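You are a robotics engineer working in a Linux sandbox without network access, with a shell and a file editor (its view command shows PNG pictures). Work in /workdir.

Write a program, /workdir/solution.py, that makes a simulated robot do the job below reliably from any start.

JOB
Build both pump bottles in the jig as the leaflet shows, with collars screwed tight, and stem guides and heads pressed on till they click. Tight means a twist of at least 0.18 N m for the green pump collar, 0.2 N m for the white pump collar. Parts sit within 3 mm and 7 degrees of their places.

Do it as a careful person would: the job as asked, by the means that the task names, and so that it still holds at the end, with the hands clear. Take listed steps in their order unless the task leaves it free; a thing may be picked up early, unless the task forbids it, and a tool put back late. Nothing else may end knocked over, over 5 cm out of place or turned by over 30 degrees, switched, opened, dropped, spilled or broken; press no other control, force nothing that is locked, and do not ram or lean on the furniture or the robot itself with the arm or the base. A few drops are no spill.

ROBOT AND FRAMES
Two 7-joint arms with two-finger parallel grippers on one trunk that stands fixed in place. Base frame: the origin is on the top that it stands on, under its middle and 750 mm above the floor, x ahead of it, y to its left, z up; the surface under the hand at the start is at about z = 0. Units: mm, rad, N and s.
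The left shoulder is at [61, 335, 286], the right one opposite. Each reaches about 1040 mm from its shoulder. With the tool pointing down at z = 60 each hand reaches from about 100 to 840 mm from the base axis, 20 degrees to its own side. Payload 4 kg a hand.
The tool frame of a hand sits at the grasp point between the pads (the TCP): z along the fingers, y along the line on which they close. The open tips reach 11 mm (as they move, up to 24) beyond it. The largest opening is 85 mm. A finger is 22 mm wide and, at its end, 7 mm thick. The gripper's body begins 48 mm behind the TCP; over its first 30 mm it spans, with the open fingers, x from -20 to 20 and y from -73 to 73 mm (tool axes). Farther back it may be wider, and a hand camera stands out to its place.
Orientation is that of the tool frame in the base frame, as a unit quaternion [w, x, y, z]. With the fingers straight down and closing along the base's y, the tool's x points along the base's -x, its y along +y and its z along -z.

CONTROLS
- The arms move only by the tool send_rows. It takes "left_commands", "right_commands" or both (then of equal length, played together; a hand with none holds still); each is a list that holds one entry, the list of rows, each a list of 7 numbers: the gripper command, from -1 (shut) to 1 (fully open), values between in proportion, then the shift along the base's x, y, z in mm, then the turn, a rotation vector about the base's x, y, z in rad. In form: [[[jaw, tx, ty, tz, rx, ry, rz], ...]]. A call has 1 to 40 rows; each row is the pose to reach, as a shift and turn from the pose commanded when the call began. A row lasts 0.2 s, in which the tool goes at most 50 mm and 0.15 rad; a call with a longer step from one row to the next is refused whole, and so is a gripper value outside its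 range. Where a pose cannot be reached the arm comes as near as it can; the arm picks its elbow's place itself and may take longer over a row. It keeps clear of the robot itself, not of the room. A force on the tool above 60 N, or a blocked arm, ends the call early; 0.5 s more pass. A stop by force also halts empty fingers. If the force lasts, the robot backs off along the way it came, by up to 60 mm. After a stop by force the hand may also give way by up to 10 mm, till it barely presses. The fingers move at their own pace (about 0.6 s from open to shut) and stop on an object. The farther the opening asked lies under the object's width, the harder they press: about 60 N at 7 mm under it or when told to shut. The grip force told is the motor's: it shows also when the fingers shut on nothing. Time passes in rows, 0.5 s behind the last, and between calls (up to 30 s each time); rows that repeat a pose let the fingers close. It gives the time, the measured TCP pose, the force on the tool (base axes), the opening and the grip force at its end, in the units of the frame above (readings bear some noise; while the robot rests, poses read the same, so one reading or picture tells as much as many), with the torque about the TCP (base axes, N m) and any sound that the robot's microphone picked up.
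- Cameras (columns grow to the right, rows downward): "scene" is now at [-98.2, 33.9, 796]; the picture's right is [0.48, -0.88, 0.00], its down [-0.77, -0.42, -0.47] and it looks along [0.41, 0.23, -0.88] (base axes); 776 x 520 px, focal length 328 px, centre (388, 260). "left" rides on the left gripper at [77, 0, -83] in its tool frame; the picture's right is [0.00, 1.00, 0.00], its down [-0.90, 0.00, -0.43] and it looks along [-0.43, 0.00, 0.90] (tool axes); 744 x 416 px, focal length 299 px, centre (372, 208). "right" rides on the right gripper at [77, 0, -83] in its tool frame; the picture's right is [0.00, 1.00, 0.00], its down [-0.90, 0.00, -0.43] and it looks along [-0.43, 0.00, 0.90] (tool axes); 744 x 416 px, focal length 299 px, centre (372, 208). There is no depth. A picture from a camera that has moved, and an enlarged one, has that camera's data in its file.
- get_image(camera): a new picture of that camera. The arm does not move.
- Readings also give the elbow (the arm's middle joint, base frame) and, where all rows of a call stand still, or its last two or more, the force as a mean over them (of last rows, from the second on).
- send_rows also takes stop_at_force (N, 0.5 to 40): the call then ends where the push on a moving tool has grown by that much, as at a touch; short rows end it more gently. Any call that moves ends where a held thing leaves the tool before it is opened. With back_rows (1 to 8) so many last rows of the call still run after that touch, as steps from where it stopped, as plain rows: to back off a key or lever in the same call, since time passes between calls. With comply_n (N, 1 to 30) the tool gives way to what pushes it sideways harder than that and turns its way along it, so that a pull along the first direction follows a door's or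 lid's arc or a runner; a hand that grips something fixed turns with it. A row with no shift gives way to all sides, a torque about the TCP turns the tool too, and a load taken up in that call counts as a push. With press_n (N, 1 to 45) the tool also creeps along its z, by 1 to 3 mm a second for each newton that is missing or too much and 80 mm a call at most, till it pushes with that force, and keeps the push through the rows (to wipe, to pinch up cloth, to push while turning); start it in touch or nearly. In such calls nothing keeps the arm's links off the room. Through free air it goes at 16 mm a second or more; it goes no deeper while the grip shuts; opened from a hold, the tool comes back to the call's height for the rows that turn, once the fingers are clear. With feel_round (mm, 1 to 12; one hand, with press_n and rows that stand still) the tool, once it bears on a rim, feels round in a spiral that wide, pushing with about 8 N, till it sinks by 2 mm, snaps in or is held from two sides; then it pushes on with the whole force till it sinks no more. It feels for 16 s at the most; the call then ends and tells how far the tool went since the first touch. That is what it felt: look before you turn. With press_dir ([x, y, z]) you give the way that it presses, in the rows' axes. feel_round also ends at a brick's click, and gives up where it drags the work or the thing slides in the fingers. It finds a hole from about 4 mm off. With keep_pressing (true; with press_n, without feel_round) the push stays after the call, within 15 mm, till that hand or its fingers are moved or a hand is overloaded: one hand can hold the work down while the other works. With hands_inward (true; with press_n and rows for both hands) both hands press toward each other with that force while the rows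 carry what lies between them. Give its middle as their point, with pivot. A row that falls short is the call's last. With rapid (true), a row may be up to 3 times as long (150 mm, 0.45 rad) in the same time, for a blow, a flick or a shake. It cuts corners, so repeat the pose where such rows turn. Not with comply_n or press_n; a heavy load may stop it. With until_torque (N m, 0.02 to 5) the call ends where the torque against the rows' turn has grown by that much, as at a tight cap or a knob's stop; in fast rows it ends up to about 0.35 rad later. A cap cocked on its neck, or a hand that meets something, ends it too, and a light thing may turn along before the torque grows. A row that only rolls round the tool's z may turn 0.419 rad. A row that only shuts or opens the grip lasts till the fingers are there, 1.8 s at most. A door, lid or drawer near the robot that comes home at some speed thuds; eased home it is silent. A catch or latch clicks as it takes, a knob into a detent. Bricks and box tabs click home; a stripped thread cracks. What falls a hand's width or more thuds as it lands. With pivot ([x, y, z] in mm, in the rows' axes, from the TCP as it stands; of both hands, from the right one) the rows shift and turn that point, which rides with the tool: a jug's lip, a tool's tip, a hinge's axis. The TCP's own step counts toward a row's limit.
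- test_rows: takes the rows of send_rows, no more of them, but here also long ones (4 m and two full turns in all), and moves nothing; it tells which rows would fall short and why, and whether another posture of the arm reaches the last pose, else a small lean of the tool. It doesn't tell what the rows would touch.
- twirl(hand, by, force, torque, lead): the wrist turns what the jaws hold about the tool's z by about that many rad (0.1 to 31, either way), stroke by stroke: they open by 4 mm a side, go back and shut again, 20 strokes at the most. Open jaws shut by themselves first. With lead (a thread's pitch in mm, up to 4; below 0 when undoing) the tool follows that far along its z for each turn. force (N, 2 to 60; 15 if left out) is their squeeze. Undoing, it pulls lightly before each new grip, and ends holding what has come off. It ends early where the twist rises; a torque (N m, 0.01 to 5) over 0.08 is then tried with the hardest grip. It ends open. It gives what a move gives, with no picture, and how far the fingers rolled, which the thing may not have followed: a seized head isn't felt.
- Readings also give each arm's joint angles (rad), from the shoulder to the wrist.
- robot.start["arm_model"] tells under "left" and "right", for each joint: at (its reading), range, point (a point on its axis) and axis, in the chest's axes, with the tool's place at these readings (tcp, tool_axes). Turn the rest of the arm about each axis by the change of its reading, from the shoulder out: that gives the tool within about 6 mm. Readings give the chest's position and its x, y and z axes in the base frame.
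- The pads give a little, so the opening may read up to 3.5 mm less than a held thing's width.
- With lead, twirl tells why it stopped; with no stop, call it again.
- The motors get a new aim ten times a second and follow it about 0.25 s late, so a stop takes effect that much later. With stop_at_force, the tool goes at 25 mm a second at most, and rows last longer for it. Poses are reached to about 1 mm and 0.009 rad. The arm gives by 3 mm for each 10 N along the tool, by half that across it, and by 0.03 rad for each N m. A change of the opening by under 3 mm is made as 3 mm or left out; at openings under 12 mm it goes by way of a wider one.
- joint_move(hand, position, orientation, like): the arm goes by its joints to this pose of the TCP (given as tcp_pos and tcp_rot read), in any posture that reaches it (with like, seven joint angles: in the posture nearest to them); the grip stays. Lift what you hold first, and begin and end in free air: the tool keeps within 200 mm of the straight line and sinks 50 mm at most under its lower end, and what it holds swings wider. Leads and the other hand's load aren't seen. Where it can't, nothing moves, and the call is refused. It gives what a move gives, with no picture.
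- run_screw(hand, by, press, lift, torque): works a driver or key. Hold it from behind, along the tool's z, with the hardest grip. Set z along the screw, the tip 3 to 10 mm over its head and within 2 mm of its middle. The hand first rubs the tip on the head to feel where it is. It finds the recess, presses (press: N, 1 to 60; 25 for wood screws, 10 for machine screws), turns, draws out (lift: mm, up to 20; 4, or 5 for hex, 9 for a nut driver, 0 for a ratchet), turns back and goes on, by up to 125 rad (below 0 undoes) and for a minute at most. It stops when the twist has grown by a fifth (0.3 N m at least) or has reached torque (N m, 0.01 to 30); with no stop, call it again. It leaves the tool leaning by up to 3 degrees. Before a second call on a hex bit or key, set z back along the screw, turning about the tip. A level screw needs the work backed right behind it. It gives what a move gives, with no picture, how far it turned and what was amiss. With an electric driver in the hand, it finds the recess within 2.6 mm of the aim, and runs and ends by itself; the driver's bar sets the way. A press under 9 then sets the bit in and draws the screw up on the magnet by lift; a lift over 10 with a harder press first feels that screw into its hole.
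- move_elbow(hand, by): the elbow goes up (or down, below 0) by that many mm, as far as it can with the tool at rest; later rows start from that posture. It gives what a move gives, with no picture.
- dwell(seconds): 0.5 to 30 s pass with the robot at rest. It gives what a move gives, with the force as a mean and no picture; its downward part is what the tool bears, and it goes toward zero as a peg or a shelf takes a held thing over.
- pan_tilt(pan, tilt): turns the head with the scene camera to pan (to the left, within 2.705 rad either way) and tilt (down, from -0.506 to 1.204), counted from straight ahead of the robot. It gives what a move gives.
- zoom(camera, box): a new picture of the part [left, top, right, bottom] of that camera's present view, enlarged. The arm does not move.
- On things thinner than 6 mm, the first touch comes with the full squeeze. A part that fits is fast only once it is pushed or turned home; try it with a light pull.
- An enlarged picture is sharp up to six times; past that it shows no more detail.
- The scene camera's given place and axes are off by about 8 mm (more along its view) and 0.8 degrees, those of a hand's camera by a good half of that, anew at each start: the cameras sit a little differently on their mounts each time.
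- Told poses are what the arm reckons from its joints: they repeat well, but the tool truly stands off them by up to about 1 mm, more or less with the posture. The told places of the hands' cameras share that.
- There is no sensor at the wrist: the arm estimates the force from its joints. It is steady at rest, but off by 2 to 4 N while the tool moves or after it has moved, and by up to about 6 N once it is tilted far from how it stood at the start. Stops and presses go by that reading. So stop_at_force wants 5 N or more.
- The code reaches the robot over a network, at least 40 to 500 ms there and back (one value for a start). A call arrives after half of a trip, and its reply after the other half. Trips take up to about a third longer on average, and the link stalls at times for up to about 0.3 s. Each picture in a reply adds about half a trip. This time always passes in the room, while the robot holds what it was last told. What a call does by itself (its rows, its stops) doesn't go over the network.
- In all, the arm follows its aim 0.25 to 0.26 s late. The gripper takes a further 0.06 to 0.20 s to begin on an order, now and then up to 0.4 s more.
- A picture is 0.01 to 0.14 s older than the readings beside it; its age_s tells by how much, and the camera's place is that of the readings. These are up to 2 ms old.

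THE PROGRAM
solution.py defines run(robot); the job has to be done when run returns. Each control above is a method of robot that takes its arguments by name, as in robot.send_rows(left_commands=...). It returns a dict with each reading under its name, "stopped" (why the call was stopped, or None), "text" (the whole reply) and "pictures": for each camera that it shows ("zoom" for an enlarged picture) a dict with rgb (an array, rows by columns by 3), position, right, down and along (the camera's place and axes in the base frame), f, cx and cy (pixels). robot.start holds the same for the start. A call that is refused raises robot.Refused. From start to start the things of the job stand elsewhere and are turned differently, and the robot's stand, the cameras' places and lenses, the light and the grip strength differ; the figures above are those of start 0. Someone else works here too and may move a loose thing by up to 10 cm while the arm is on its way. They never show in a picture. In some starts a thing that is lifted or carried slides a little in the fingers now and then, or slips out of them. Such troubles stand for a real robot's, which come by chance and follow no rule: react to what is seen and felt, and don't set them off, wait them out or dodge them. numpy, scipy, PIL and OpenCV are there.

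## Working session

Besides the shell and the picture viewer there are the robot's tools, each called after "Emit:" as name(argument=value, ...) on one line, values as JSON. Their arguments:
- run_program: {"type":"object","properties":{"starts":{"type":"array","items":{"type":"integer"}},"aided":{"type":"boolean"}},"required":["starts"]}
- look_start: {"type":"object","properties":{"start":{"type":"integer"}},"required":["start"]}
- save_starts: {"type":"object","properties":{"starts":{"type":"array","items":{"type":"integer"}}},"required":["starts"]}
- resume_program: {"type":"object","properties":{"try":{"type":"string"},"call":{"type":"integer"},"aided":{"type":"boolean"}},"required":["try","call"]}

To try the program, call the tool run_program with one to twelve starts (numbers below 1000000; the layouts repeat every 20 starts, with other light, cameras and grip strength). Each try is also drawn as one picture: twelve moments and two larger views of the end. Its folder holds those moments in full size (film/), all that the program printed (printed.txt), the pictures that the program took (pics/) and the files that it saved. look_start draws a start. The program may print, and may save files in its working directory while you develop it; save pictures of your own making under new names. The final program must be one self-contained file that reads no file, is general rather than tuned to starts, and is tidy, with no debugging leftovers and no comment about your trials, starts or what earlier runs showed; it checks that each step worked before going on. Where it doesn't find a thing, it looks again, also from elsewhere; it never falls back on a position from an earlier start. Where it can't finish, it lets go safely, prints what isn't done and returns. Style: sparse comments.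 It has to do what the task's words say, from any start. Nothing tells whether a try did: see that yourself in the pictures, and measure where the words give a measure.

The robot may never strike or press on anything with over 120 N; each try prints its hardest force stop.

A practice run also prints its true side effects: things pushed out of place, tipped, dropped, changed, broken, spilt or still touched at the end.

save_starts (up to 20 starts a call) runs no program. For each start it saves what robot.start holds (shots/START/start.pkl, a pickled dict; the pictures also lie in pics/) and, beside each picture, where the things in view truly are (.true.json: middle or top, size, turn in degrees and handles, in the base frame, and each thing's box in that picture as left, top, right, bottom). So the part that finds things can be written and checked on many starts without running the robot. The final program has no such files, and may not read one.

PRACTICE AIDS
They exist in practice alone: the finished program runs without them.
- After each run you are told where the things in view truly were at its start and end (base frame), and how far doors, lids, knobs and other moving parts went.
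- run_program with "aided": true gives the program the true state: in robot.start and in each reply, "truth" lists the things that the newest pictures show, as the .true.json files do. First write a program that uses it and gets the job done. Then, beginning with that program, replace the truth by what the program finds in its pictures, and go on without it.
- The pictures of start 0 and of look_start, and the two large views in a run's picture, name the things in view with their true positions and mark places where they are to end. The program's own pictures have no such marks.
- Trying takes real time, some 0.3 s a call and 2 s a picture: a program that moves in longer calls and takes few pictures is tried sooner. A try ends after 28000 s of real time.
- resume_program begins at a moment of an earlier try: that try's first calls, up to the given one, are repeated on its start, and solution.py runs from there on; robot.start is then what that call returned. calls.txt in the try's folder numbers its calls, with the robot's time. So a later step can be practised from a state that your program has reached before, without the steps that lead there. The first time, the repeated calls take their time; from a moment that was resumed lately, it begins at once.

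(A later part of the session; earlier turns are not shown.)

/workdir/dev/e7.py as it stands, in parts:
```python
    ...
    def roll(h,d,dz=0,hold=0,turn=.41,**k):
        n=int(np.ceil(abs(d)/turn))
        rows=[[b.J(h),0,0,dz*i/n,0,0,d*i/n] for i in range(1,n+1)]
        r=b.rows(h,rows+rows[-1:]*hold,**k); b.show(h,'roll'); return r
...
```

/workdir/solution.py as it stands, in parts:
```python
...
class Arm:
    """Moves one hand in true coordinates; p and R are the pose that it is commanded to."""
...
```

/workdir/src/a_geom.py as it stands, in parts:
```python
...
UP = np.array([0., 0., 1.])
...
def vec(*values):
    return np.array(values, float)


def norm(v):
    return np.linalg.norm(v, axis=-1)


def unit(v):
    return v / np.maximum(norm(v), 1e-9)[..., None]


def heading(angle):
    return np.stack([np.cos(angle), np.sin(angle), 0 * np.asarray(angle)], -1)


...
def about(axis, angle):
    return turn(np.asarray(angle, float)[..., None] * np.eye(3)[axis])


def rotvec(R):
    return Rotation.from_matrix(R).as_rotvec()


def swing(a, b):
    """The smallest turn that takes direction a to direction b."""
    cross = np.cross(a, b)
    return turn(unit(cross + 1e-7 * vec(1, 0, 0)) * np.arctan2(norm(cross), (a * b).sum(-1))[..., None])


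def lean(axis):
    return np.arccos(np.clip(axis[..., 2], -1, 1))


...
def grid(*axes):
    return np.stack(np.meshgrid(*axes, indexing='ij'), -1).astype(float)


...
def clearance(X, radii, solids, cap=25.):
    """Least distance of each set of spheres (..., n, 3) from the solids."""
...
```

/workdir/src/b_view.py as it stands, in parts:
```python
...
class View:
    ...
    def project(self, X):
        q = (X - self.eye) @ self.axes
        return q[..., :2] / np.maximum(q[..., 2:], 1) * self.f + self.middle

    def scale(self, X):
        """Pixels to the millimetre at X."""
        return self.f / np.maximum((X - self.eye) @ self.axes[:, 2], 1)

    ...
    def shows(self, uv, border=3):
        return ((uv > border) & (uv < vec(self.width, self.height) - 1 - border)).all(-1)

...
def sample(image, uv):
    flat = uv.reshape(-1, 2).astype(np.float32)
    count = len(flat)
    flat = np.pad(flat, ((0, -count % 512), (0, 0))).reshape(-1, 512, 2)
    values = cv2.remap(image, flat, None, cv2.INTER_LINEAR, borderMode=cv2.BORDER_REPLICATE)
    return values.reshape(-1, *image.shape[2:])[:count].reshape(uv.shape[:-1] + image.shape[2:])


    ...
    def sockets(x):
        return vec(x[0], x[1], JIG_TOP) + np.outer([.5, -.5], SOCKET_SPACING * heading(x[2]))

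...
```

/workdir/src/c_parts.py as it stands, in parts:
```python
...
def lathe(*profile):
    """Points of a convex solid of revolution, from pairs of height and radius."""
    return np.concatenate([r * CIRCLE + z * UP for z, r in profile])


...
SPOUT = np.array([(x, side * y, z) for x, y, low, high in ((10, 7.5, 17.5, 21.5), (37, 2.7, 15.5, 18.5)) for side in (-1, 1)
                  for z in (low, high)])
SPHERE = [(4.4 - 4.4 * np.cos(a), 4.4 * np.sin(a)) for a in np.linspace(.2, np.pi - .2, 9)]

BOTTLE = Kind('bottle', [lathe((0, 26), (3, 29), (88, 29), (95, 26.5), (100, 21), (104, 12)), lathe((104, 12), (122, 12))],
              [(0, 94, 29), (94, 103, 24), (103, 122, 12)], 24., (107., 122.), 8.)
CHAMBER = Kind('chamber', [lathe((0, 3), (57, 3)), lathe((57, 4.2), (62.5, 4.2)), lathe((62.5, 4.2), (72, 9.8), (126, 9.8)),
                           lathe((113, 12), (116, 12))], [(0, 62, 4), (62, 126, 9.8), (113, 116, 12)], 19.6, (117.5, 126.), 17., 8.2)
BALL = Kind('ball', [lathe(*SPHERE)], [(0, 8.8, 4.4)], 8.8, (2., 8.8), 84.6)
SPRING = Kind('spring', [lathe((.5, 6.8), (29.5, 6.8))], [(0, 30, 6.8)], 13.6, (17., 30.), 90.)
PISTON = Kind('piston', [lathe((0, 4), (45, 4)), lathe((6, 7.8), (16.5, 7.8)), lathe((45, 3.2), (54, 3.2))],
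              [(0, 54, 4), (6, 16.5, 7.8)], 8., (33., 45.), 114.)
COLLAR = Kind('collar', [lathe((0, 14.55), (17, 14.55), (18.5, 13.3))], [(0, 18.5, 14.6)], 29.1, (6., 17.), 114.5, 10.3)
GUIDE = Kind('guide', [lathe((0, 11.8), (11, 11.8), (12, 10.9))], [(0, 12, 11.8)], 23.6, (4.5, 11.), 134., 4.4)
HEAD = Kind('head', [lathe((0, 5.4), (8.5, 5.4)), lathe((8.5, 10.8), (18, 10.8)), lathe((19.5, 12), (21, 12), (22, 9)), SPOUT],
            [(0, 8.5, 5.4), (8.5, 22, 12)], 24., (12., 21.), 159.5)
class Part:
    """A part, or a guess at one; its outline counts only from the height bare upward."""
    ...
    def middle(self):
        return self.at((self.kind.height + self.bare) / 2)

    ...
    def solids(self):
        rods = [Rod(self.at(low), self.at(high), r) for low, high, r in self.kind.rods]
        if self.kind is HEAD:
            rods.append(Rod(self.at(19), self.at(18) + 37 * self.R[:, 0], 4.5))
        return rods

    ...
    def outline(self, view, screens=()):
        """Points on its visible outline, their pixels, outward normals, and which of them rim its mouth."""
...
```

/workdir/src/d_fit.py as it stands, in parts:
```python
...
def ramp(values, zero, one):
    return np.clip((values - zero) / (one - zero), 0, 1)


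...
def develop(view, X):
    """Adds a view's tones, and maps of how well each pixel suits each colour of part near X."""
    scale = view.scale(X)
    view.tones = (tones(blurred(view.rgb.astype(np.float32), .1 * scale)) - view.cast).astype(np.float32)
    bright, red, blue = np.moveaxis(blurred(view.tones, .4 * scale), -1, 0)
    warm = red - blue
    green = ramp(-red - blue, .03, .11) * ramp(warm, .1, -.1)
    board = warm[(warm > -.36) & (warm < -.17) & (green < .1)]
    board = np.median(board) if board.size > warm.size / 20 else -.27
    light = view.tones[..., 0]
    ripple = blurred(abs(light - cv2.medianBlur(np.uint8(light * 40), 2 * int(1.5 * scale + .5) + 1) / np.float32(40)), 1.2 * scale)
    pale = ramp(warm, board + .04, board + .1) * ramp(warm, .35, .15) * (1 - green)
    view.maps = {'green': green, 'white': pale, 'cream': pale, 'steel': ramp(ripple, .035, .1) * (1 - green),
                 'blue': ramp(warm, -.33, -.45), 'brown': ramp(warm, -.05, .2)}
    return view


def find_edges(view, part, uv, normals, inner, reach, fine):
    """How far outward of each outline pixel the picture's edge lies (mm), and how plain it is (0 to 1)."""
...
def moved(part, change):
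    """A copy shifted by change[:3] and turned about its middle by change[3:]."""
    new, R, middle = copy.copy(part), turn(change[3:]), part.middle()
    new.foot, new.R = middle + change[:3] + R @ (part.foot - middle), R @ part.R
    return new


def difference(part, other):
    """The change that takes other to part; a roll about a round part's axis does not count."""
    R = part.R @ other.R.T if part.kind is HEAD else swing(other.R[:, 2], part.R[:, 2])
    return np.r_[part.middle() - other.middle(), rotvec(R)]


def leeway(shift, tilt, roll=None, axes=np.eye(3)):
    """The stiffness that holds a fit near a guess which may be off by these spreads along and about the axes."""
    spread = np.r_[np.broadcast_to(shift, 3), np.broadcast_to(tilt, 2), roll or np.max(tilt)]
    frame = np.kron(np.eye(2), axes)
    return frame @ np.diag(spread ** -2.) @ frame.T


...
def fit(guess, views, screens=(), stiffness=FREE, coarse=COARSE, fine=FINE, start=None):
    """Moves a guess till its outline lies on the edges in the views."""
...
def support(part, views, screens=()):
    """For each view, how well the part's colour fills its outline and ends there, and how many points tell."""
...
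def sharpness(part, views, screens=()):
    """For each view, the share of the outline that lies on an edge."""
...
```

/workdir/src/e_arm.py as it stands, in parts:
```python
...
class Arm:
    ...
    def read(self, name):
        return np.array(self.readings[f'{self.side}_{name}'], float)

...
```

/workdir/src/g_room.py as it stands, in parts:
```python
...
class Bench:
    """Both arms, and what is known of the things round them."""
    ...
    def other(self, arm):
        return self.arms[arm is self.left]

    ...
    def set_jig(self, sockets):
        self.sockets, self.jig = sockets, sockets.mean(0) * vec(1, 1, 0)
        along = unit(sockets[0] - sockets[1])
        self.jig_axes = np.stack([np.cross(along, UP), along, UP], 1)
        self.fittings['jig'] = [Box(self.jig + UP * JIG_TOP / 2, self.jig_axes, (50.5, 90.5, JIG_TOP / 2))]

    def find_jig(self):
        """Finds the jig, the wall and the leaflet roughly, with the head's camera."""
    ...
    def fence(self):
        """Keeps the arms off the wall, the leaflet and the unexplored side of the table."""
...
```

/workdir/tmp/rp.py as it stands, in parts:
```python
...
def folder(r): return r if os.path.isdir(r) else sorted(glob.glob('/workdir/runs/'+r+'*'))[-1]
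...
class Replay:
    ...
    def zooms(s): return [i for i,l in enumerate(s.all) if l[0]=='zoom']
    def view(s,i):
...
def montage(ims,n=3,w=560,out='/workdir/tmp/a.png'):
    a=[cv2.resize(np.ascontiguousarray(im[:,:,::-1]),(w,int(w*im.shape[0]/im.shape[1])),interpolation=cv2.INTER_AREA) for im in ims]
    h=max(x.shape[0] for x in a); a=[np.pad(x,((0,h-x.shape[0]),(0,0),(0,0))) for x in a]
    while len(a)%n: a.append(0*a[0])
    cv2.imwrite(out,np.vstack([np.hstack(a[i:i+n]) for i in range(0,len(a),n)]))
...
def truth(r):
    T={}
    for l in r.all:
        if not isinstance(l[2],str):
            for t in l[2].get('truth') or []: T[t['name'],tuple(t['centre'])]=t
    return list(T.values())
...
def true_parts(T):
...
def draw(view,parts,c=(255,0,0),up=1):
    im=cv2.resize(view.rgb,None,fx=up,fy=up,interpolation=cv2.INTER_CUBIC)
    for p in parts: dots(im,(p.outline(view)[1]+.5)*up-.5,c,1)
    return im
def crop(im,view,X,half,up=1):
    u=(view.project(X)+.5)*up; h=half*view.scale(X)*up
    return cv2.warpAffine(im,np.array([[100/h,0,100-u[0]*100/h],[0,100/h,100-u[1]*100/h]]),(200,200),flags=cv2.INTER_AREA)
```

```bash
cd /workdir && cat >> tmp/rp.py <<'E'
OLD={'left':vec(-1.3,4.5,-.6,-.1,.68,.64),'right':vec(.22,1.23,-5.09,.16,-1.42,.35)}
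def old_views(run):
    out=[]; st=pickle.load(open('/workdir/shots/19/start.pkl','rb'))
    class Rb: start=st; log=[0]
    for l in pickle.load(open(folder(run)+'/log.pkl','rb')):
        if l['cam']=='scene': continue
        a=Arm(Rb,l['cam'],dict(st)); a.correction=OLD[l['cam']]; a.readings=l['state']; a.cast=vec(0,.03,-.09)
        v=a.view(l['pic']); v.tag=l['tag']; v.truth=l['truth']; v.side=l['cam']; v.state=l['state']; out.append(v)
    return out
E
cat > tmp/t.py <<'E'
from tmp.rp import *
for run in ('003','004','005','007','014','016','017','018','019'):
    try: print(run,[(i,v.tag,v.side[0]) for i,v in enumerate(old_views(run))])
    except Exception as e: print(run,e)
E
python3 -m tmp.t
```

```text
003 [(0, 'calL', 'l'), (1, 'calL', 'l'), (2, 'calL', 'l'), (3, 'calL', 'l'), (4, 'calL', 'l'), (5, 'calL', 'l'), (6, 'calL', 'l'), (7, 'calL', 'l'), (8, 'calL', 'l'), (9, 'calL', 'l'), (10, 'calL', 'l'), (11, 'fing', 'l'), (12, 'fing', 'l'), (13, 'fing', 'l'), (14, 'fing', 'l'), (15, 'fing', 'l'), (16, 'calR', 'r'), (17, 'calR', 'r'), (18, 'calR', 'r'), (19, 'calR', 'r'), (20, 'calR', 'r'), (21, 'calR', 'r'), (22, 'calR', 'r'), (23, 'calR', 'r'), (24, 'calR', 'r'), (25, 'calR', 'r'), (26, 'calR', 'r'), (27, 'top', 'r'), (28, 'side', 'r'), (29, 'side', 'r'), (30, 'side', 'r'), (31, 'side', 'r'), (32, 'side', 'r'), (33, 'side', 'r'), (34, 'side', 'r')]
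004 [(0, 'rack', 'l'), (1, 'ch', 'l'), (2, 'bot', 'l'), (3, 'chamber_pre', 'l'), (4, 'chamber_hand', 'l'), (5, 'chamber_side', 'r'), (6, 'chamber_side', 'r'), (7, 'chamber_post', 'l')]
005 [(0, 'piston_pre', 'l'), (1, 'piston_hand', 'l'), (2, 'piston_side', 'r'), (3, 'piston_under', 'r'), (4, 'piston_post', 'l'), (5, 'spring_pre', 'l'), (6, 'spring_hand', 'l'), (7, 'spring_side', 'r'), (8, 'spring_under', 'r'), (9, 'spring_post', 'l'), (10, 'collar_pre', 'l'), (11, 'collar_hand', 'l'), (12, 'collar_side', 'r'), (13, 'collar_under', 'r'), (14, 'collar_post', 'l'), (15, 'guide_pre', 'l'), (16, 'guide_hand', 'l'), (17, 'guide_side', 'r'), (18, 'guide_under', 'r'), (19, 'guide_post', 'l'), (20, 'head_pre', 'l'), (21, 'head_hand', 'l'), (22, 'head_side', 'r'), (23, 'head_under', 'r'), (24, 'head_post', 'l'), (25, 'bottle_pre', 'l'), (26, 'bottle_hand', 'l'), (27, 'bottle_side', 'r'), (28, 'bottle_side', 'r'), (29, 'bottle_post', 'l')]
007 [(0, 'bottle_pre', 'l'), (1, 'bottle_post', 'l'), (2, 'chamber_pre', 'l'), (3, 'chamber_post', 'l'), (4, 'ballhand', 'l'), (5, 'ball_pre', 'l'), (6, 'ball_post', 'l'), (7, 'spring_pre', 'l'), (8, 'spring_post', 'l'), (9, 'piston_pre', 'l'), (10, 'piston_post', 'l'), (11, 'collar_pre', 'l'), (12, 'collar_on', 'l')]
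014 [(0, 'hold', 'l'), (1, 'tw_', 'r'), (2, 'tw_', 'r'), (3, 'tw_', 'r'), (4, 'tw_', 'r'), (5, 'tw_', 'r'), (6, 'tw_', 'r'), (7, 'tw_', 'r'), (8, 'tw_', 'r'), (9, 'tw_', 'r'), (10, 'tw_', 'r'), (11, 'tw_', 'r'), (12, 'tw_', 'r'), (13, 'tw_', 'r')]
016 [(0, 'guidehand', 'r'), (1, 'gpre', 'r'), (2, 'gtouch', 'r'), (3, 'gp', 'r'), (4, 'gp', 'r'), (5, 'gp', 'r'), (6, 'gp', 'r'), (7, 'gpost', 'r'), (8, 'headhand', 'r'), (9, 'hpre', 'r'), (10, 'htouch', 'r'), (11, 'hp', 'r'), (12, 'hp', 'r'), (13, 'hp', 'r'), (14, 'hp', 'r'), (15, 'hpost', 'r')]
017 [(0, 'hp', 'r'), (1, 'hp', 'r'), (2, 'hp', 'r'), (3, 'hp', 'r'), (4, 'hpost', 'r')]
018 [(0, 'hpre', 'r'), (1, 'ht', 'r'), (2, 'hpre', 'r'), (3, 'ht', 'r'), (4, 'hpre', 'r'), (5, 'ht', 'r'), (6, 'hpre', 'r'), (7, 'ht', 'r'), (8, 'hpre', 'r'), (9, 'ht', 'r')]
019 [(0, 'ht', 'r'), (1, 'hp', 'r'), (2, 'hp', 'r'), (3, 'hp', 'r'), (4, 'hpost', 'r')]
```

```bash
cd /workdir && cat > tmp/t.py <<'E'
from tmp.rp import *
V=old_views('005'); ims=[]
for k,col,i,tipz in ((PISTON,'cream',1,36),(SPRING,'steel',6,20),(COLLAR,'green',11,8),(GUIDE,'green',16,5),(HEAD,'green',21,12)):
    vs=V[i:i+3]; p,R=vs[0].hand
    g=Part(k,col,p-UP*(24+tipz),about(2,np.pi/2))
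    for v in vs: develop(v,g.middle())
    for v in vs[1:]: v.screens=vs[0].screens
    c=[fit(Part(k,cc,g.foot,about(2,a)),vs[:2]) for cc in ({col,'white'} if col=='green' else [col]) for a in ((0,1.57,3.14,-1.57) if k is HEAD else (0,))]
    f=max(c,key=lambda f:support(f,vs[:2])[0].sum())
    print(k.name,f.colour,(f.foot-p)@R,f.R[:,2]@R,sharpness(f,vs[:2]))
    for v in vs[:2]:
        im=draw(v,[f],up=2); u=(v.project(f.middle())+.5)*2; h=(36 if k in(HEAD,PISTON) else 22)*v.scale(f.middle())*2
        ims.append(cv2.warpAffine(im,np.array([[200/h,0,200-u[0]*200/h],[0,200/h,200-u[1]*200/h]]),(400,400),flags=cv2.INTER_AREA))
montage(ims,4,400)
E
python3 -m tmp.t
```

```text
piston cream [ 0.31 -0.96 61.65] [ 0.01  0.02 -1.  ] [0.77 0.76]
spring steel [ 1.34  0.11 45.09] [-0.15  0.05 -0.99] [0.7  0.14]
collar green [ 0.41  0.47 31.6 ] [ 0.   -0.03 -1.  ] [0.96 0.91]
guide green [ 0.92  0.28 26.24] [ 0.01 -0.02 -1.  ] [0.98 1.  ]
head white [-10.58  -1.02  34.95] [-0.07  0.06 -1.  ] [0.75 0.64]
```

View /workdir/tmp/a.png

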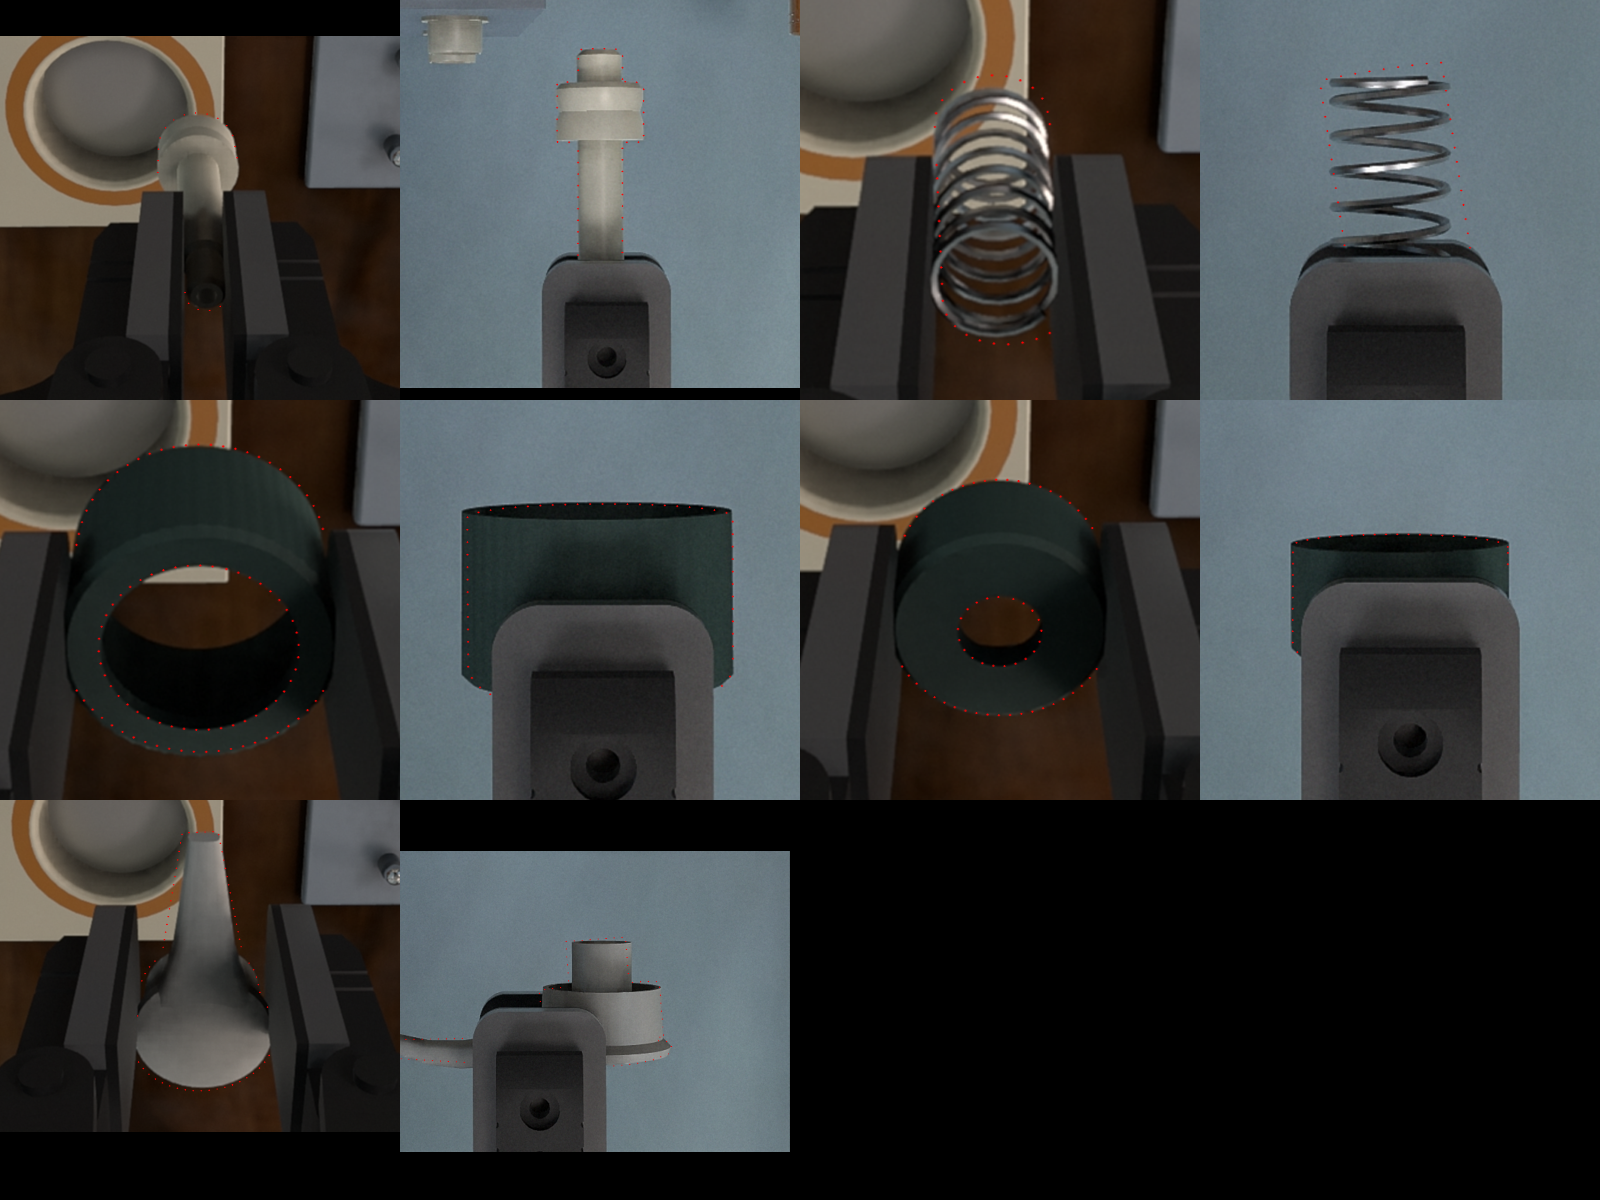

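```bash
cd /workdir && cat > tmp/shape.py <<'E'
from tmp.rp import *
def head(x):
    def sec(a,w,lo,hi): return np.array([(a,w*np.cos(t),(lo+hi)/2+(hi-lo)/2*np.sin(t)) for t in np.arange(12)*np.pi/6])
    s0=sec(8,x[0],17.5,x[1]); s1=sec(17,x[2],x[3],x[4]); s2=sec(x[5],x[6],x[7],x[8])
    return [lathe((0,5.4),(8.5,5.4)),lathe((8.5,x[9]),(18,x[9])),lathe((x[10],x[11]),(21,x[12]),(22,6)),np.r_[s0,s1],np.r_[s1,s2]]
x=vec(8,22,5.5,17.5,22,37,2.7,16.5,19.5,10.8,19,12,11)
HEAD.pieces=head(x); items=[]
for s in (100,121,143,105,106,128,150,111,132,117):
  r=Replay(f'023_start{s}'); z=r.zooms()
  V=[r.view(i) for i in z[4:8]]; c=r.sockets.mean(0)*vec(1,1,0)+vec(50,-195,15)
  for v in V: develop(v,c)
  for p in true_parts(truth(r)):
    if p.kind is HEAD and p.t['tilt']<2:
        p.R=about(2,np.radians(p.t['yaw']+180)); items.append([p,V,leeway(vec(3,3,.4),.002,.2)])
V=old_views('005')[21:23]; p,R=V[0].hand
g=Part(HEAD,'white',p+R@vec(-10.58,-1.02,34.95),about(2,0))
for v in V: develop(v,g.middle())
V[1].screens=V[0].screens
g=max((fit(Part(HEAD,'white',g.foot,about(2,a)),V) for a in (0,1.57,3.14,-1.57)),key=lambda f:support(f,V)[0].sum())
items+=[[g,V,leeway(3,.05,.2)]]*3
for it in range(4):
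    obs=[]
    for p,V,st in items:
        f=fit(p,V,stiffness=st,coarse=(3,2))
        for v in V:
            X,uv,n,inner=f.outline(v)
            if len(X)<5: continue
            sh,w=find_edges(v,f,uv,n,inner,1.2,True); sc=v.scale(f.middle())
            obs.append((f,v,(uv+n*sh[:,None]*sc)[w>.5],sc))
    def res(x):
        P=head(x); out=[]
        for f,v,e,sc in obs:
            d=[]
            for pc in P:
                u=v.project(f.foot+pc@f.R.T); h=u[cv2.convexHull(u.astype(np.float32),returnPoints=False)[:,0]]
                st=np.roll(h,-1,0)-h; n=unit(st[:,::-1]*vec(1,-1)); d.append((e@n.T-(h*n).sum(1)).max(1))
            out.append(np.min(d,0)/sc)
        return np.concatenate(out+[.3*(x-x0)])
    x0=x.copy(); o=least_squares(res,x,loss='cauchy',f_scale=.3,diff_step=1e-3,max_nfev=6); x=o.x; HEAD.pieces=head(x); print(x,np.median(abs(o.fun)))
for p,V,st in items[:-2]:
    f=fit(p,V); d=difference(f,p); print(d[:3].round(1),np.degrees(d[3:]).round(1),sharpness(f,V))
E
python3 -m tmp.shape
```

```text
[ 8.19 21.14  5.38 16.55 22.92 36.87  2.62 16.41 20.01 10.81 18.67 12.1  11.04] 0.11308590712220584
[ 8.31 20.46  5.31 16.04 23.46 36.81  2.59 16.42 20.27 10.82 18.48 12.16 11.08] 0.09997109088236097
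[ 8.38 19.89  5.28 15.71 23.87 36.76  2.57 16.49 20.44 10.82 18.37 12.19 11.11] 0.09649019698425818
[ 8.41 19.47  5.26 15.48 24.17 36.73  2.56 16.57 20.54 10.82 18.35 12.21 11.14] 0.09424215396177614
[-0.1 -0.8 -0.5] [ 0.4 -2.4 -0.9] [0.87 0.78 0.95 0.91]
[ 0.1 -0.9  0.3] [-0.6 -0.3 -0.4] [0.98 0.96 0.88 0.93]
[-0.6 -1.7 -0.6] [-5.  -1.3  0.3] [1. 1. 1. 1.]
[ 0.6 -0.5  1.1] [ 1.2 -0.  -0.1] [0.98 0.99 0.85 0.93]
[ 0.3 -0.1 -0. ] [-0.   1.  -0.5] [1. 1. 1. 1.]
[-0.  -0.5  0.8] [ 0.4 -2.1  0.7] [0.99 1.   0.9  0.96]
[-0.1  0.7 -0.7] [ 1.7 -1.2  0.1] [0.93 0.93 0.99 0.99]
[-0.1  0.4 -0.1] [1.7 0.2 0.2] [0.99 0.98 0.81 0.93]
[ 0.4  0.7 -0.1] [ 1.2 -1.8 -0. ] [0.93 0.94 1.   0.98]
[0.2 0.5 0.3] [ 1.1 -0.9  0. ] [1.   1.   0.98 0.99]
[0.4 0.  0.2] [ 0.5 -2.  -0. ] [1. 1. 1. 1.]
[-0.2  0.6  0.5] [ 1.6 -0.9 -0.4] [0.97 0.89 0.87 0.96]
[0.8 0.7 0.2] [ 1.9 -2.9 -0.3] [0.78 0.85 0.94 0.95]
[-0.1  0.4  0.3] [1.2 1.  0. ] [0.91 0.85 0.82 0.94]
[0.4 1.  0.2] [ 2.2 -1.8  0.3] [0.81 0.88 0.99 0.94]
[0.1 0.7 1.2] [ 1.1 -0.4  0.1] [0.99 0.98 0.83 0.91]
[1.1 0.4 0.8] [1.  3.  0.4] [0.66 0.87 0.8  0.77]
[ 0.6 -0.4  2.1] [ 0.2 -1.   0.5] [0.75 0.97 0.8  0.91]
[ 0.5 -0.1 -0.6] [ 1.7 -2.1 -0.1] [0.83 0.86 0.99 0.94]
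[ 0.3 -0.4  0.2] [ 0.6 -0.7 -0.1] [1.   0.98 0.87 0.96]
[ 0.1  0.  -0. ] [-0.2  0.7 -0. ] [0.96 0.73]
```

```bash
cd /workdir && python3 - <<'E'
s=open('src/c_parts.py').read()
a=s.index('SPOUT = '); b=s.index('SPHERE =')
s=s[:a]+'''SPOUT = np.array([(x, side * y, z) for x, y, low, high in ((8, 8.3, 18.5, 21), (17, 5.3, 18, 21.5), (36.8, 2.5, 17.2, 20))
                  for side in (-1, 1) for z in (low, high)])
'''+s[b:]
s=s.replace("lathe((19.5, 12), (21, 12), (22, 9)), SPOUT],","lathe((18.4, 12.2), (21, 11.1), (22, 6)),\n                     SPOUT[:8], SPOUT[4:]],").replace("lathe((0, 14.55), (17, 14.55), (18.5, 13.3))","lathe((0, 14.65), (17, 14.65), (18.5, 13.5))")
open('src/c_parts.py','w').write(s)
s=open('src/d_fit.py').read().rstrip('\n')
s+='''


def rating(part, views, screens=()):
    """From 0 to 1, how well the views bear a part out."""
    scores, counts = support(part, views, screens)
    if part.kind is not SPRING:
        scores = np.sqrt(scores * sharpness(part, views, screens))
    weights = ramp(counts / max(counts.max(), 30), .15, .6)
    return scores @ weights / max(weights.sum(), min(len(views), 2))


# ---------------------------------------------------------------- searching a space for parts

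VOXEL = 2.


def hull(views, colour, X):
    """How far the views agree that each point has the colour."""
    values = []
    for view in views:
        uv = view.project(X)
        values.append(np.where(view.shows(uv), sample(view.maps[colour], uv), np.float32(2)))
    values = np.sort(values, 0)
    return np.where(values[1] < 2, (values[0] + values[1]) / 2, 0)


def attitudes(kind, steepest):
    rings = [(0, 1), (.4, 6), (.8, 12), (1.2, 16), (1.57, 16), (2.2, 8), (3.1, 1)]
    axes = np.array([heading(2 * np.pi * k / count) * np.sin(slant) + UP * np.cos(slant)
                     for slant, count in rings if slant <= steepest for k in range(count)])
    rolls = about(2, np.arange(16 if kind is HEAD else 1) * np.pi / 8)
    return (swing(UP, axes)[:, None] @ rolls).reshape(-1, 3, 3)


def stencil(model):
    """Points in a part and points just round it, from its middle, and their weights."""
    X = model.middle() + np.random.default_rng(0).uniform(-1, 1, (60000, 3)) * max(model.kind.height - model.bare, 60) * .65
    X = X[X[:, 2] > model.bare]
    depth = clearance(X[:, None], 0, model.solids())
    within, round_it = X[(depth < -.5) & (norm(X[:, :2]) > model.kind.mouth)][:40], X[(depth > 2.5) & (depth < 5.5)][:60]
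    return np.r_[within, round_it] - model.middle(), np.r_[np.ones(len(within)) / len(within), -np.ones(len(round_it)) / len(round_it)]


def candidates(model, volume, low, steepest, count):
    """The poses at which a part's shape best suits a volume of its colour, well apart from each other."""
    points, weights = stencil(model)
    border = int(norm(points).max() / VOXEL) + 2
    padded = np.pad(volume, border).astype(np.float32)
    strides = np.array(padded.strides) // padded.itemsize
    places = 2 * np.argwhere(ndimage.maximum_filter(volume, 1 + 2 * int(model.kind.mouth / VOXEL))[::2, ::2, ::2] > .45)
    if not len(places):
        return
    turns, at = attitudes(model.kind, steepest), (places + border) @ strides
    scores = np.array([padded.ravel()[at[:, None] + np.round(points @ R.T / VOXEL).astype(int) @ strides] @ weights for R in turns])
    for _ in range(count):
        k, i = np.unravel_index(scores.argmax(), scores.shape)
        if scores[k, i] < .15:
            return
        yield Part(model.kind, model.colour, low + VOXEL * places[i] - turns[k] @ model.middle(), turns[k], model.bare)
        alike = turns[:, :, 2] @ turns[k][:, 2] > (0 if model.kind is PISTON else -2)
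        scores[np.ix_(alike, norm(places - places[i]) * VOXEL < 13)] = 0


def settled(part, views, screens=()):
    """The fit of a part that is at rest: one that nearly stands or nearly lies does so exactly."""
    axis = part.R[:, 2]
    lying = abs(axis[2]) < .12 and part.kind in (SPRING, PISTON)
    if lean(axis) > .12 and not (lying and part.kind is SPRING):
        return part
    guess = moved(part, np.r_[0, 0, 0, rotvec(swing(axis, unit(axis * vec(1, 1, 0)) if lying else UP))])
    return fit(guess, views, screens, leeway(3, .002, .3), coarse=(2,))


def overlap(part, other):
    return clearance(np.array([part.at(h) for h in np.linspace(part.bare, part.kind.height, 7)[1:-1]]), 0, other.solids()) < 2


def search(wanted, views, low, high, solids, steepest=1.6):
    """Looks for the wanted parts (models at the origin) in a box of space; returns those that it finds."""
    X = grid(*[np.arange(a, b, VOXEL) for a, b in zip(low, high)]).astype(np.float32)
    volumes, found = {}, []
    for model in {str(model): model for model in wanted}.values():
        if model.colour not in volumes:
            volume = volumes[model.colour] = hull(views, model.colour, X)
            volume[volume > 0] *= clearance(X[volume > 0][:, None], 0, solids, 4) > 1.5
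        for guess in candidates(model, volumes[model.colour], low, steepest, 8):
            part = settled(fit(guess, views), views)
            part.score = rating(part, views) * (part.points()[:, 2].min() > -3)
            found.append(part)
    chosen = []
    for part in sorted(found, key=lambda part: -part.score + .3 * (part.kind is SPRING)):
        needed = sum(str(model) == str(part) for model in wanted) - sum(str(other) == str(part) for other in chosen)
        if needed and part.score > .45 and not any(overlap(part, other) or overlap(other, part) for other in chosen):
            chosen.append(part)
    search.found = found  #dbg
    return chosen
'''
open('src/d_fit.py','w').write(s)
E
cat > tmp/t.py <<'E'
from tmp.rp import *
W=[Part(k,c,vec(0,0,0),np.eye(3)) for k,c in [(SPRING,'steel')]*2+[(PISTON,'cream')]*2+[(k,c) for k in (COLLAR,GUIDE,HEAD) for c in ('green','white')]]
for s in (100,121,143,105,106,128,150,111,132,117):
  r=Replay(f'023_start{s}'); z=r.zooms()
  V=[r.view(i) for i in z[4:8]]; b=Bench(r); b.find_jig(); b.set_jig(r.sockets); b.fence(); c=b.jig+vec(50,-195,15)
  for v in V: develop(v,c)
  t=time.time(); F=search(W,V,b.jig+vec(-200,-400,1),b.jig+vec(300,-40,64),b.fixed+b.fittings['jig']+b.fittings['leaflet']); t=time.time()-t
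  out=[]
  for p in true_parts(truth(r)):
    if p.kind in (BOTTLE,CHAMBER,BALL): continue
    if p.kind is HEAD: p.foot-=25*p.R[:,0]*0
    m=[f for f in F if str(f)==str(p)]
    cen=lambda f:f.middle()+(12.5*f.R[:,0] if f.kind is HEAD else 0)
    if not m: out.append(f'MISSING {p}'); continue
    f=min(m,key=lambda f:norm(cen(f)-p.t['centre'])); d=cen(f)-p.t['centre']
    out.append(f"{p.kind.name[:2]} {norm(d[:2]):.1f},{d[2]:.1f} {np.degrees(lean(f.R[:,2])):.0f}/{p.t['tilt']} {f.score:.2f}")
  rest=sorted([f for f in search.found if not any(overlap(f,o) or overlap(o,f) for o in F)],key=lambda f:-f.score)[:2]
  print(s,f'{t:.0f}s',' | '.join(out),' REST',[(str(f),round(f.score,2)) for f in rest])
E
python3 -m tmp.t
```

```text
100 13s sp 1.2,-0.7 0/0 0.62 | pi 0.9,0.2 0/0 0.79 | pi 0.2,1.1 0/0 0.90 | co 0.9,0.3 0/0 0.96 | gu 1.2,0.3 34/0 0.73 | he 0.9,-0.3 0/0 0.90 | co 0.9,0.9 0/0 0.83 | gu 3.0,2.3 86/0 0.47 | he 0.9,0.1 0/0 0.93 | sp 1.0,-0.6 0/0 0.72  REST [('white head', np.float64(0.45)), ('piston', np.float64(0.42))]
121 8s sp 59.2,-12.6 90/0 0.82 | pi 1.3,0.8 0/0 0.86 | sp 0.6,1.4 90/90 0.82 | pi 0.7,0.6 0/0 0.80 | co 0.6,0.7 15/15 0.95 | gu 0.2,1.6 27/0 0.84 | he 4.7,1.0 39/0 0.87 | co 0.8,1.3 0/0 0.81 | gu 2.3,2.7 42/0 0.66 | he 0.8,0.9 0/0 0.90  REST [('spring', np.float64(0.39)), ('white head', np.float64(0.37))]
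143 10s sp 0.5,0.5 90/90 0.74 | pi 0.2,0.1 0/0 0.81 | sp 78.5,-13.5 90/0 0.74 | pi 0.2,0.6 0/0 0.93 | co 0.3,0.3 0/0 0.93 | gu 0.6,-0.4 125/0 0.83 | he 0.3,-0.1 0/0 0.94 | co 0.1,1.1 0/0 0.79 | MISSING white guide | he 0.3,0.8 0/0 0.88  REST [('white collar', np.float64(0.4)), ('white collar', np.float64(0.4))]
105 9s sp 0.6,-0.3 0/0 0.76 | pi 0.6,0.3 0/0 0.84 | sp 0.9,0.7 0/0 0.71 | pi 0.5,-0.0 0/0 0.85 | co 0.6,0.0 0/0 0.97 | gu 1.4,-0.0 42/0 0.80 | he 0.6,-0.3 0/0 0.94 | co 0.9,0.5 0/0 0.84 | MISSING white guide | he 0.3,0.0 0/0 0.92  REST [('white head', np.float64(0.48)), ('white guide', np.float64(0.44))]
106 9s sp 0.7,0.9 90/90 0.79 | pi 0.6,-0.6 47/47 0.91 | sp 0.4,1.2 0/0 0.78 | pi 0.3,0.1 0/0 0.85 | co 0.4,-0.3 21/21 0.98 | gu 2.5,0.4 86/0 0.52 | he 0.6,0.3 0/0 0.96 | co 0.2,0.7 0/0 0.90 | gu 0.5,1.1 16/0 0.81 | he 0.4,0.6 0/0 0.97  REST [('white collar', np.float64(0.42)), ('white head', np.float64(0.31))]
128 8s sp 0.5,-0.1 0/0 0.66 | pi 0.2,-0.0 46/47 0.90 | sp 0.8,0.8 90/90 0.78 | pi 0.1,0.2 0/0 0.87 | co 0.4,0.1 20/20 0.97 | gu 0.2,0.3 0/0 0.96 | he 0.3,0.1 0/0 0.94 | co 2.5,5.6 55/14 0.63 | gu 0.8,3.2 38/0 0.70 | he 0.5,0.4 0/0 0.92  REST [('spring', np.float64(0.46)), ('white collar', np.float64(0.36))]
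150 9s sp 0.8,0.4 0/0 0.73 | pi 0.6,0.5 0/0 0.87 | sp 10.0,20.5 38/90 0.47 | pi 1.0,0.6 98/97 0.90 | co 0.7,1.0 0/0 0.96 | gu 1.4,-0.3 118/0 0.79 | he 0.8,0.7 0/0 0.87 | co 0.8,1.7 13/14 0.72 | gu 2.3,2.6 67/21 0.65 | he 0.4,0.3 0/0 0.82  REST [('white collar', np.float64(0.58)), ('white guide', np.float64(0.51))]
111 12s sp 1.6,0.6 13/0 0.68 | pi 0.2,1.0 0/0 0.89 | sp 2.3,0.9 90/90 0.87 | pi 1.0,1.2 0/0 0.97 | co 0.3,0.8 0/0 0.95 | gu 1.6,0.5 88/29 0.65 | he 0.8,0.7 0/0 0.90 | co 0.8,2.7 53/18 0.62 | gu 0.6,1.2 20/24 0.89 | he 0.6,1.3 0/0 0.93  REST [('piston', np.float64(0.41)), ('white collar', np.float64(0.41))]
132 10s sp 76.0,-11.5 90/0 0.83 | pi 1.1,2.1 0/0 0.78 | sp 1.7,2.5 90/90 0.83 | pi 1.9,1.1 0/0 0.89 | co 1.4,2.2 0/0 0.91 | gu 1.9,1.6 10/0 0.92 | he 1.3,0.9 0/0 0.77 | co 1.0,2.4 0/0 0.75 | MISSING white guide | he 1.2,1.9 9/0 0.87  REST [('piston', np.float64(0.47)), ('piston', np.float64(0.43))]
117 14s sp 0.7,-0.1 0/0 0.73 | pi 0.8,-0.3 0/0 0.84 | sp 0.7,-0.4 0/0 0.67 | pi 0.8,-0.4 0/0 0.81 | co 0.7,0.3 0/0 0.97 | gu 0.8,-1.0 131/0 0.81 | he 0.4,-0.2 0/0 0.91 | co 0.2,0.4 23/23 0.88 | gu 0.8,1.8 43/0 0.70 | he 0.5,0.2 0/0 0.95  REST [('spring', np.float64(0.45)), ('white collar', np.float64(0.41))]
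```

```bash
cd /workdir && cat > tmp/t2.py <<'E'
from tmp.rp import *
ims=[]
for s,lying in ((121,0),(143,0),(132,0),(150,1)):
  r=Replay(f'023_start{s}'); z=r.zooms()
  V=[r.view(i) for i in z[4:8]]; c=r.sockets.mean(0)*vec(1,1,0)+vec(50,-195,15)
  for v in V: develop(v,c)
  p=[p for p in true_parts(truth(r)) if p.kind is SPRING and (p.t['tilt']>40)==lying][0]
  print(p.t, support(p,V))
  ims+=[crop(v.rgb,v,p.middle(),30) for v in V]+[crop(np.uint8(255*np.dstack([v.maps['steel']]*2+[v.maps['white']])),v,p.middle(),30) for v in V]
montage(ims,8,200)
E
python3 -m tmp.t2
```

```text
{'name': 'pump spring', 'centre': [280.0, 28.0, 21.0], 'size': [14.0, 13.0, 30.0], 'yaw': -1.0, 'tilt': 0, 'foot_top_z': [6.0, 36.0]} (array([0.51, 0.49, 0.5 , 0.69]), array([46., 47., 44., 31.]))
{'name': 'pump spring', 'centre': [261.0, 113.0, 21.0], 'size': [14.0, 13.0, 30.0], 'yaw': 76.0, 'tilt': 0, 'foot_top_z': [6.0, 36.0]} (array([0.32, 0.39, 0.38, 0.39]), array([45., 44., 43., 43.]))
{'name': 'pump spring', 'centre': [249.0, 63.0, 21.0], 'size': [14.0, 13.0, 30.0], 'yaw': -125.0, 'tilt': 0, 'foot_top_z': [6.0, 36.0]} (array([0.39, 0.33, 0.41, 0.53]), array([42., 42., 44., 39.]))
{'name': 'pump spring', 'centre': [404.0, 190.0, 7.0], 'size': [14.0, 13.0, 30.0], 'yaw': 0.0, 'tilt': 90, 'foot_top_z': [0.0, 13.0]} (array([0.74, 0.84, 0.61, 0.42]), array([34., 23., 33., 53.]))
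```

View /workdir/tmp/a.png

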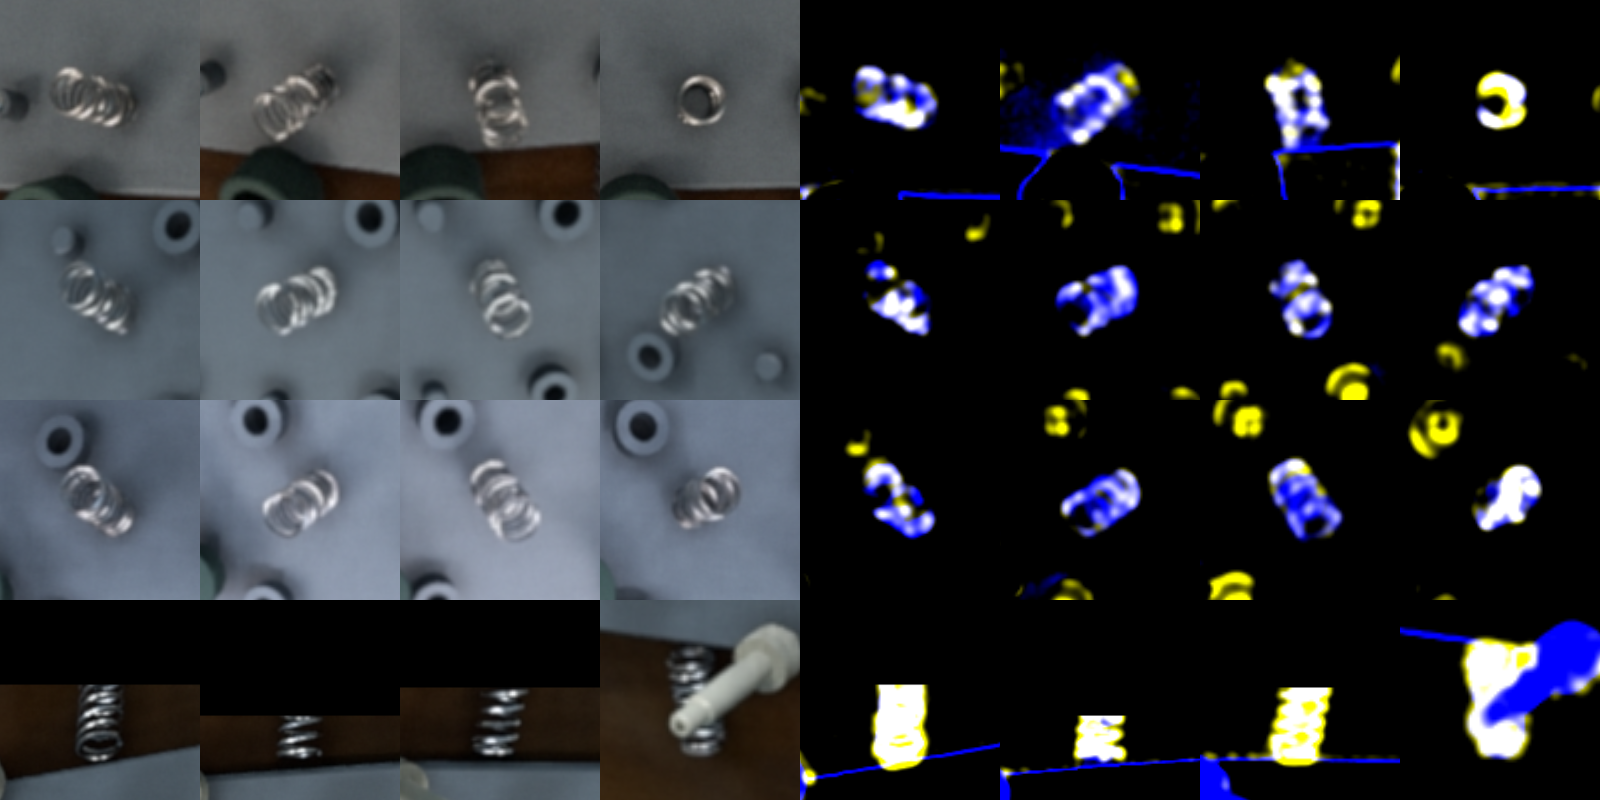

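```bash
cd /workdir && python3 - <<'E'
s=open('src/d_fit.py').read()
s=s.replace("""    view.maps = {'green': green, 'white': pale, 'cream': pale, 'steel': ramp(ripple, .035, .1) * (1 - green),
""","""    disc = cv2.getStructuringElement(cv2.MORPH_ELLIPSE, (2 * int(2 * scale) + 1,) * 2)
    steel = cv2.morphologyEx(pale, cv2.MORPH_CLOSE, disc) * ramp(ripple, .012, .028)
    view.maps = {'green': green, 'white': pale, 'cream': pale, 'steel': steel,
""")
s=s.replace("""        for guess in candidates(model, volumes[model.colour], low, steepest, 8):
            part = settled(fit(guess, views), views)
            part.score = rating(part, views) * (part.points()[:, 2].min() > -3)
""","""        guesses = [*candidates(model, volumes[model.colour], low, 0, 6)]
        if tumbled or model.kind in (SPRING, PISTON):
            guesses += candidates(model, volumes[model.colour], low, 3.2 if tumbled else 1.6, 8)
        for guess in guesses:
            part = settled(fit(guess, views), views)
            part.score = rating(part, views) * (part.points()[:, 2].min() > -3) - .02 * lean(part.R[:, 2])
""").replace("solids, steepest=1.6):","solids, tumbled=False):")
open('src/d_fit.py','w').write(s)
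E
sed -i 's/round(f.score,2)) for f in rest/round(float(f.score),2)) for f in rest/' tmp/t.py; cp tmp/t.py tmp/det.py; python3 -m tmp.det
```

```text
100 11s sp 1.2,-0.4 0/0 0.75 | pi 0.9,0.2 0/0 0.79 | pi 0.2,1.1 0/0 0.90 | co 0.9,0.3 0/0 0.96 | gu 0.9,-0.0 0/0 0.89 | he 0.9,-0.3 0/0 0.90 | co 0.9,0.9 0/0 0.83 | gu 0.3,0.9 0/0 0.80 | he 0.9,0.1 0/0 0.93 | sp 0.4,0.4 0/0 0.88  REST [('spring', 0.53), ('white guide', 0.42)]
121 9s sp 0.8,2.2 0/0 0.70 | pi 1.3,0.8 0/0 0.86 | sp 1.0,1.1 90/90 0.82 | pi 0.7,0.6 0/0 0.80 | co 0.6,0.6 16/15 0.95 | gu 0.2,1.3 0/0 0.96 | he 1.4,-0.1 0/0 0.93 | co 0.8,1.3 0/0 0.81 | gu 1.9,1.5 14/0 0.77 | he 0.8,0.9 0/0 0.90  REST [('white guide', 0.57), ('white head', 0.33)]
143 9s sp 0.8,-0.0 90/90 0.75 | pi 0.2,0.1 0/0 0.81 | sp 0.2,0.0 0/0 0.72 | pi 0.2,0.6 0/0 0.93 | co 0.3,0.3 0/0 0.93 | gu 0.3,0.0 0/0 0.92 | he 0.3,-0.1 0/0 0.94 | co 0.1,1.1 0/0 0.79 | gu 0.5,3.3 19/0 0.66 | he 0.3,0.8 0/0 0.87  REST [('spring', 0.63), ('white guide', 0.45)]
105 7s sp 0.6,-0.2 0/0 0.97 | pi 0.6,0.3 0/0 0.84 | sp 0.8,0.3 0/0 0.68 | pi 0.5,-0.0 0/0 0.85 | co 0.6,0.0 0/0 0.97 | gu 0.9,-0.3 0/0 0.97 | he 0.6,-0.3 0/0 0.94 | co 0.9,0.5 0/0 0.84 | gu 0.6,0.1 0/0 0.82 | he 0.3,0.0 0/0 0.92  REST [('white head', 0.45), ('piston', 0.39)]
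106 9s sp 0.4,-0.6 90/90 0.63 | pi 0.6,-0.6 47/47 0.89 | sp 0.3,0.2 0/0 0.93 | pi 0.3,0.1 0/0 0.86 | co 0.4,-0.3 22/21 0.98 | gu 0.3,0.3 0/0 0.98 | he 0.6,0.3 0/0 0.96 | co 0.2,0.7 0/0 0.90 | gu 0.2,0.4 0/0 0.84 | he 0.4,0.6 0/0 0.97  REST [('white head', 0.3), ('white guide', 0.28)]
128 6s sp 0.6,0.4 0/0 0.90 | pi 0.2,-0.0 46/47 0.88 | sp 0.4,0.6 90/90 0.73 | pi 0.1,0.2 0/0 0.87 | co 0.4,0.1 20/20 0.96 | gu 0.2,0.3 0/0 0.96 | he 22.3,0.2 0/0 0.51 | co 0.1,1.2 15/14 0.71 | gu 0.2,1.1 8/0 0.80 | he 0.5,0.4 0/0 0.92  REST [('white guide', -0.0), ('white collar', -0.0)]
150 8s sp 1.1,-0.3 0/0 0.88 | pi 0.6,0.5 0/0 0.87 | sp 0.8,1.0 90/90 0.73 | pi 1.0,0.6 98/97 0.86 | co 0.7,1.0 0/0 0.96 | gu 0.8,0.4 0/0 0.93 | he 0.8,0.7 0/0 0.87 | co 0.8,1.4 10/14 0.72 | gu 1.2,0.2 13/21 0.75 | he 0.4,0.3 0/0 0.82  REST [('white collar', 0.49), ('piston', 0.4)]
111 9s sp 0.4,0.5 0/0 0.78 | pi 0.2,1.0 0/0 0.89 | sp 0.5,0.3 90/90 0.80 | pi 1.0,1.2 0/0 0.97 | co 0.3,0.8 0/0 0.95 | gu 0.3,0.1 28/29 0.97 | he 0.8,0.7 0/0 0.90 | co 0.7,1.4 18/18 0.85 | gu 0.5,1.2 20/24 0.88 | he 0.6,1.3 0/0 0.93  REST [('piston', 0.48), ('white collar', 0.41)]
132 7s sp 1.2,0.1 0/0 0.74 | pi 1.1,2.2 0/0 0.78 | sp 0.8,1.8 90/90 0.76 | pi 1.9,1.1 0/0 0.89 | co 1.4,2.2 0/0 0.91 | gu 2.0,1.6 0/0 0.93 | he 1.3,0.9 0/0 0.77 | co 1.0,2.4 0/0 0.75 | gu 1.1,2.7 0/0 0.84 | he 1.2,1.9 9/0 0.87  REST [('white guide', 0.5), ('piston', 0.44)]
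117 6s sp 0.4,-0.2 0/0 0.92 | pi 0.8,-0.3 0/0 0.84 | sp 0.7,0.3 0/0 0.88 | pi 0.8,-0.4 0/0 0.81 | co 0.7,0.3 0/0 0.97 | gu 0.6,-0.3 0/0 0.94 | he 0.4,-0.2 0/0 0.91 | co 0.2,0.4 23/23 0.87 | gu 0.6,0.2 0/0 0.86 | he 0.5,0.2 0/0 0.95  REST [('spring', 0.63), ('white head', 0.46)]
```

```bash
cd /workdir && cat > tmp/t2.py <<'E'
from tmp.rp import *
ims=[]
for s in (100,106,143):
  r=Replay(f'023_start{s}'); z=r.zooms()
  V=[r.view(i) for i in z[12:16]]; c=r.sockets.mean(0)*vec(1,1,0)+vec(50,185,80)
  for v in V: develop(v,c)
  for v in V[0:3:2]: ims+=[v.rgb]
  v=V[2]; ims+=[np.uint8(255*np.dstack([v.maps['brown'],v.maps['cream'],v.maps['blue']]))]
montage(ims,3,600)
E
python3 -m tmp.t2
```

```text
(no output)
```

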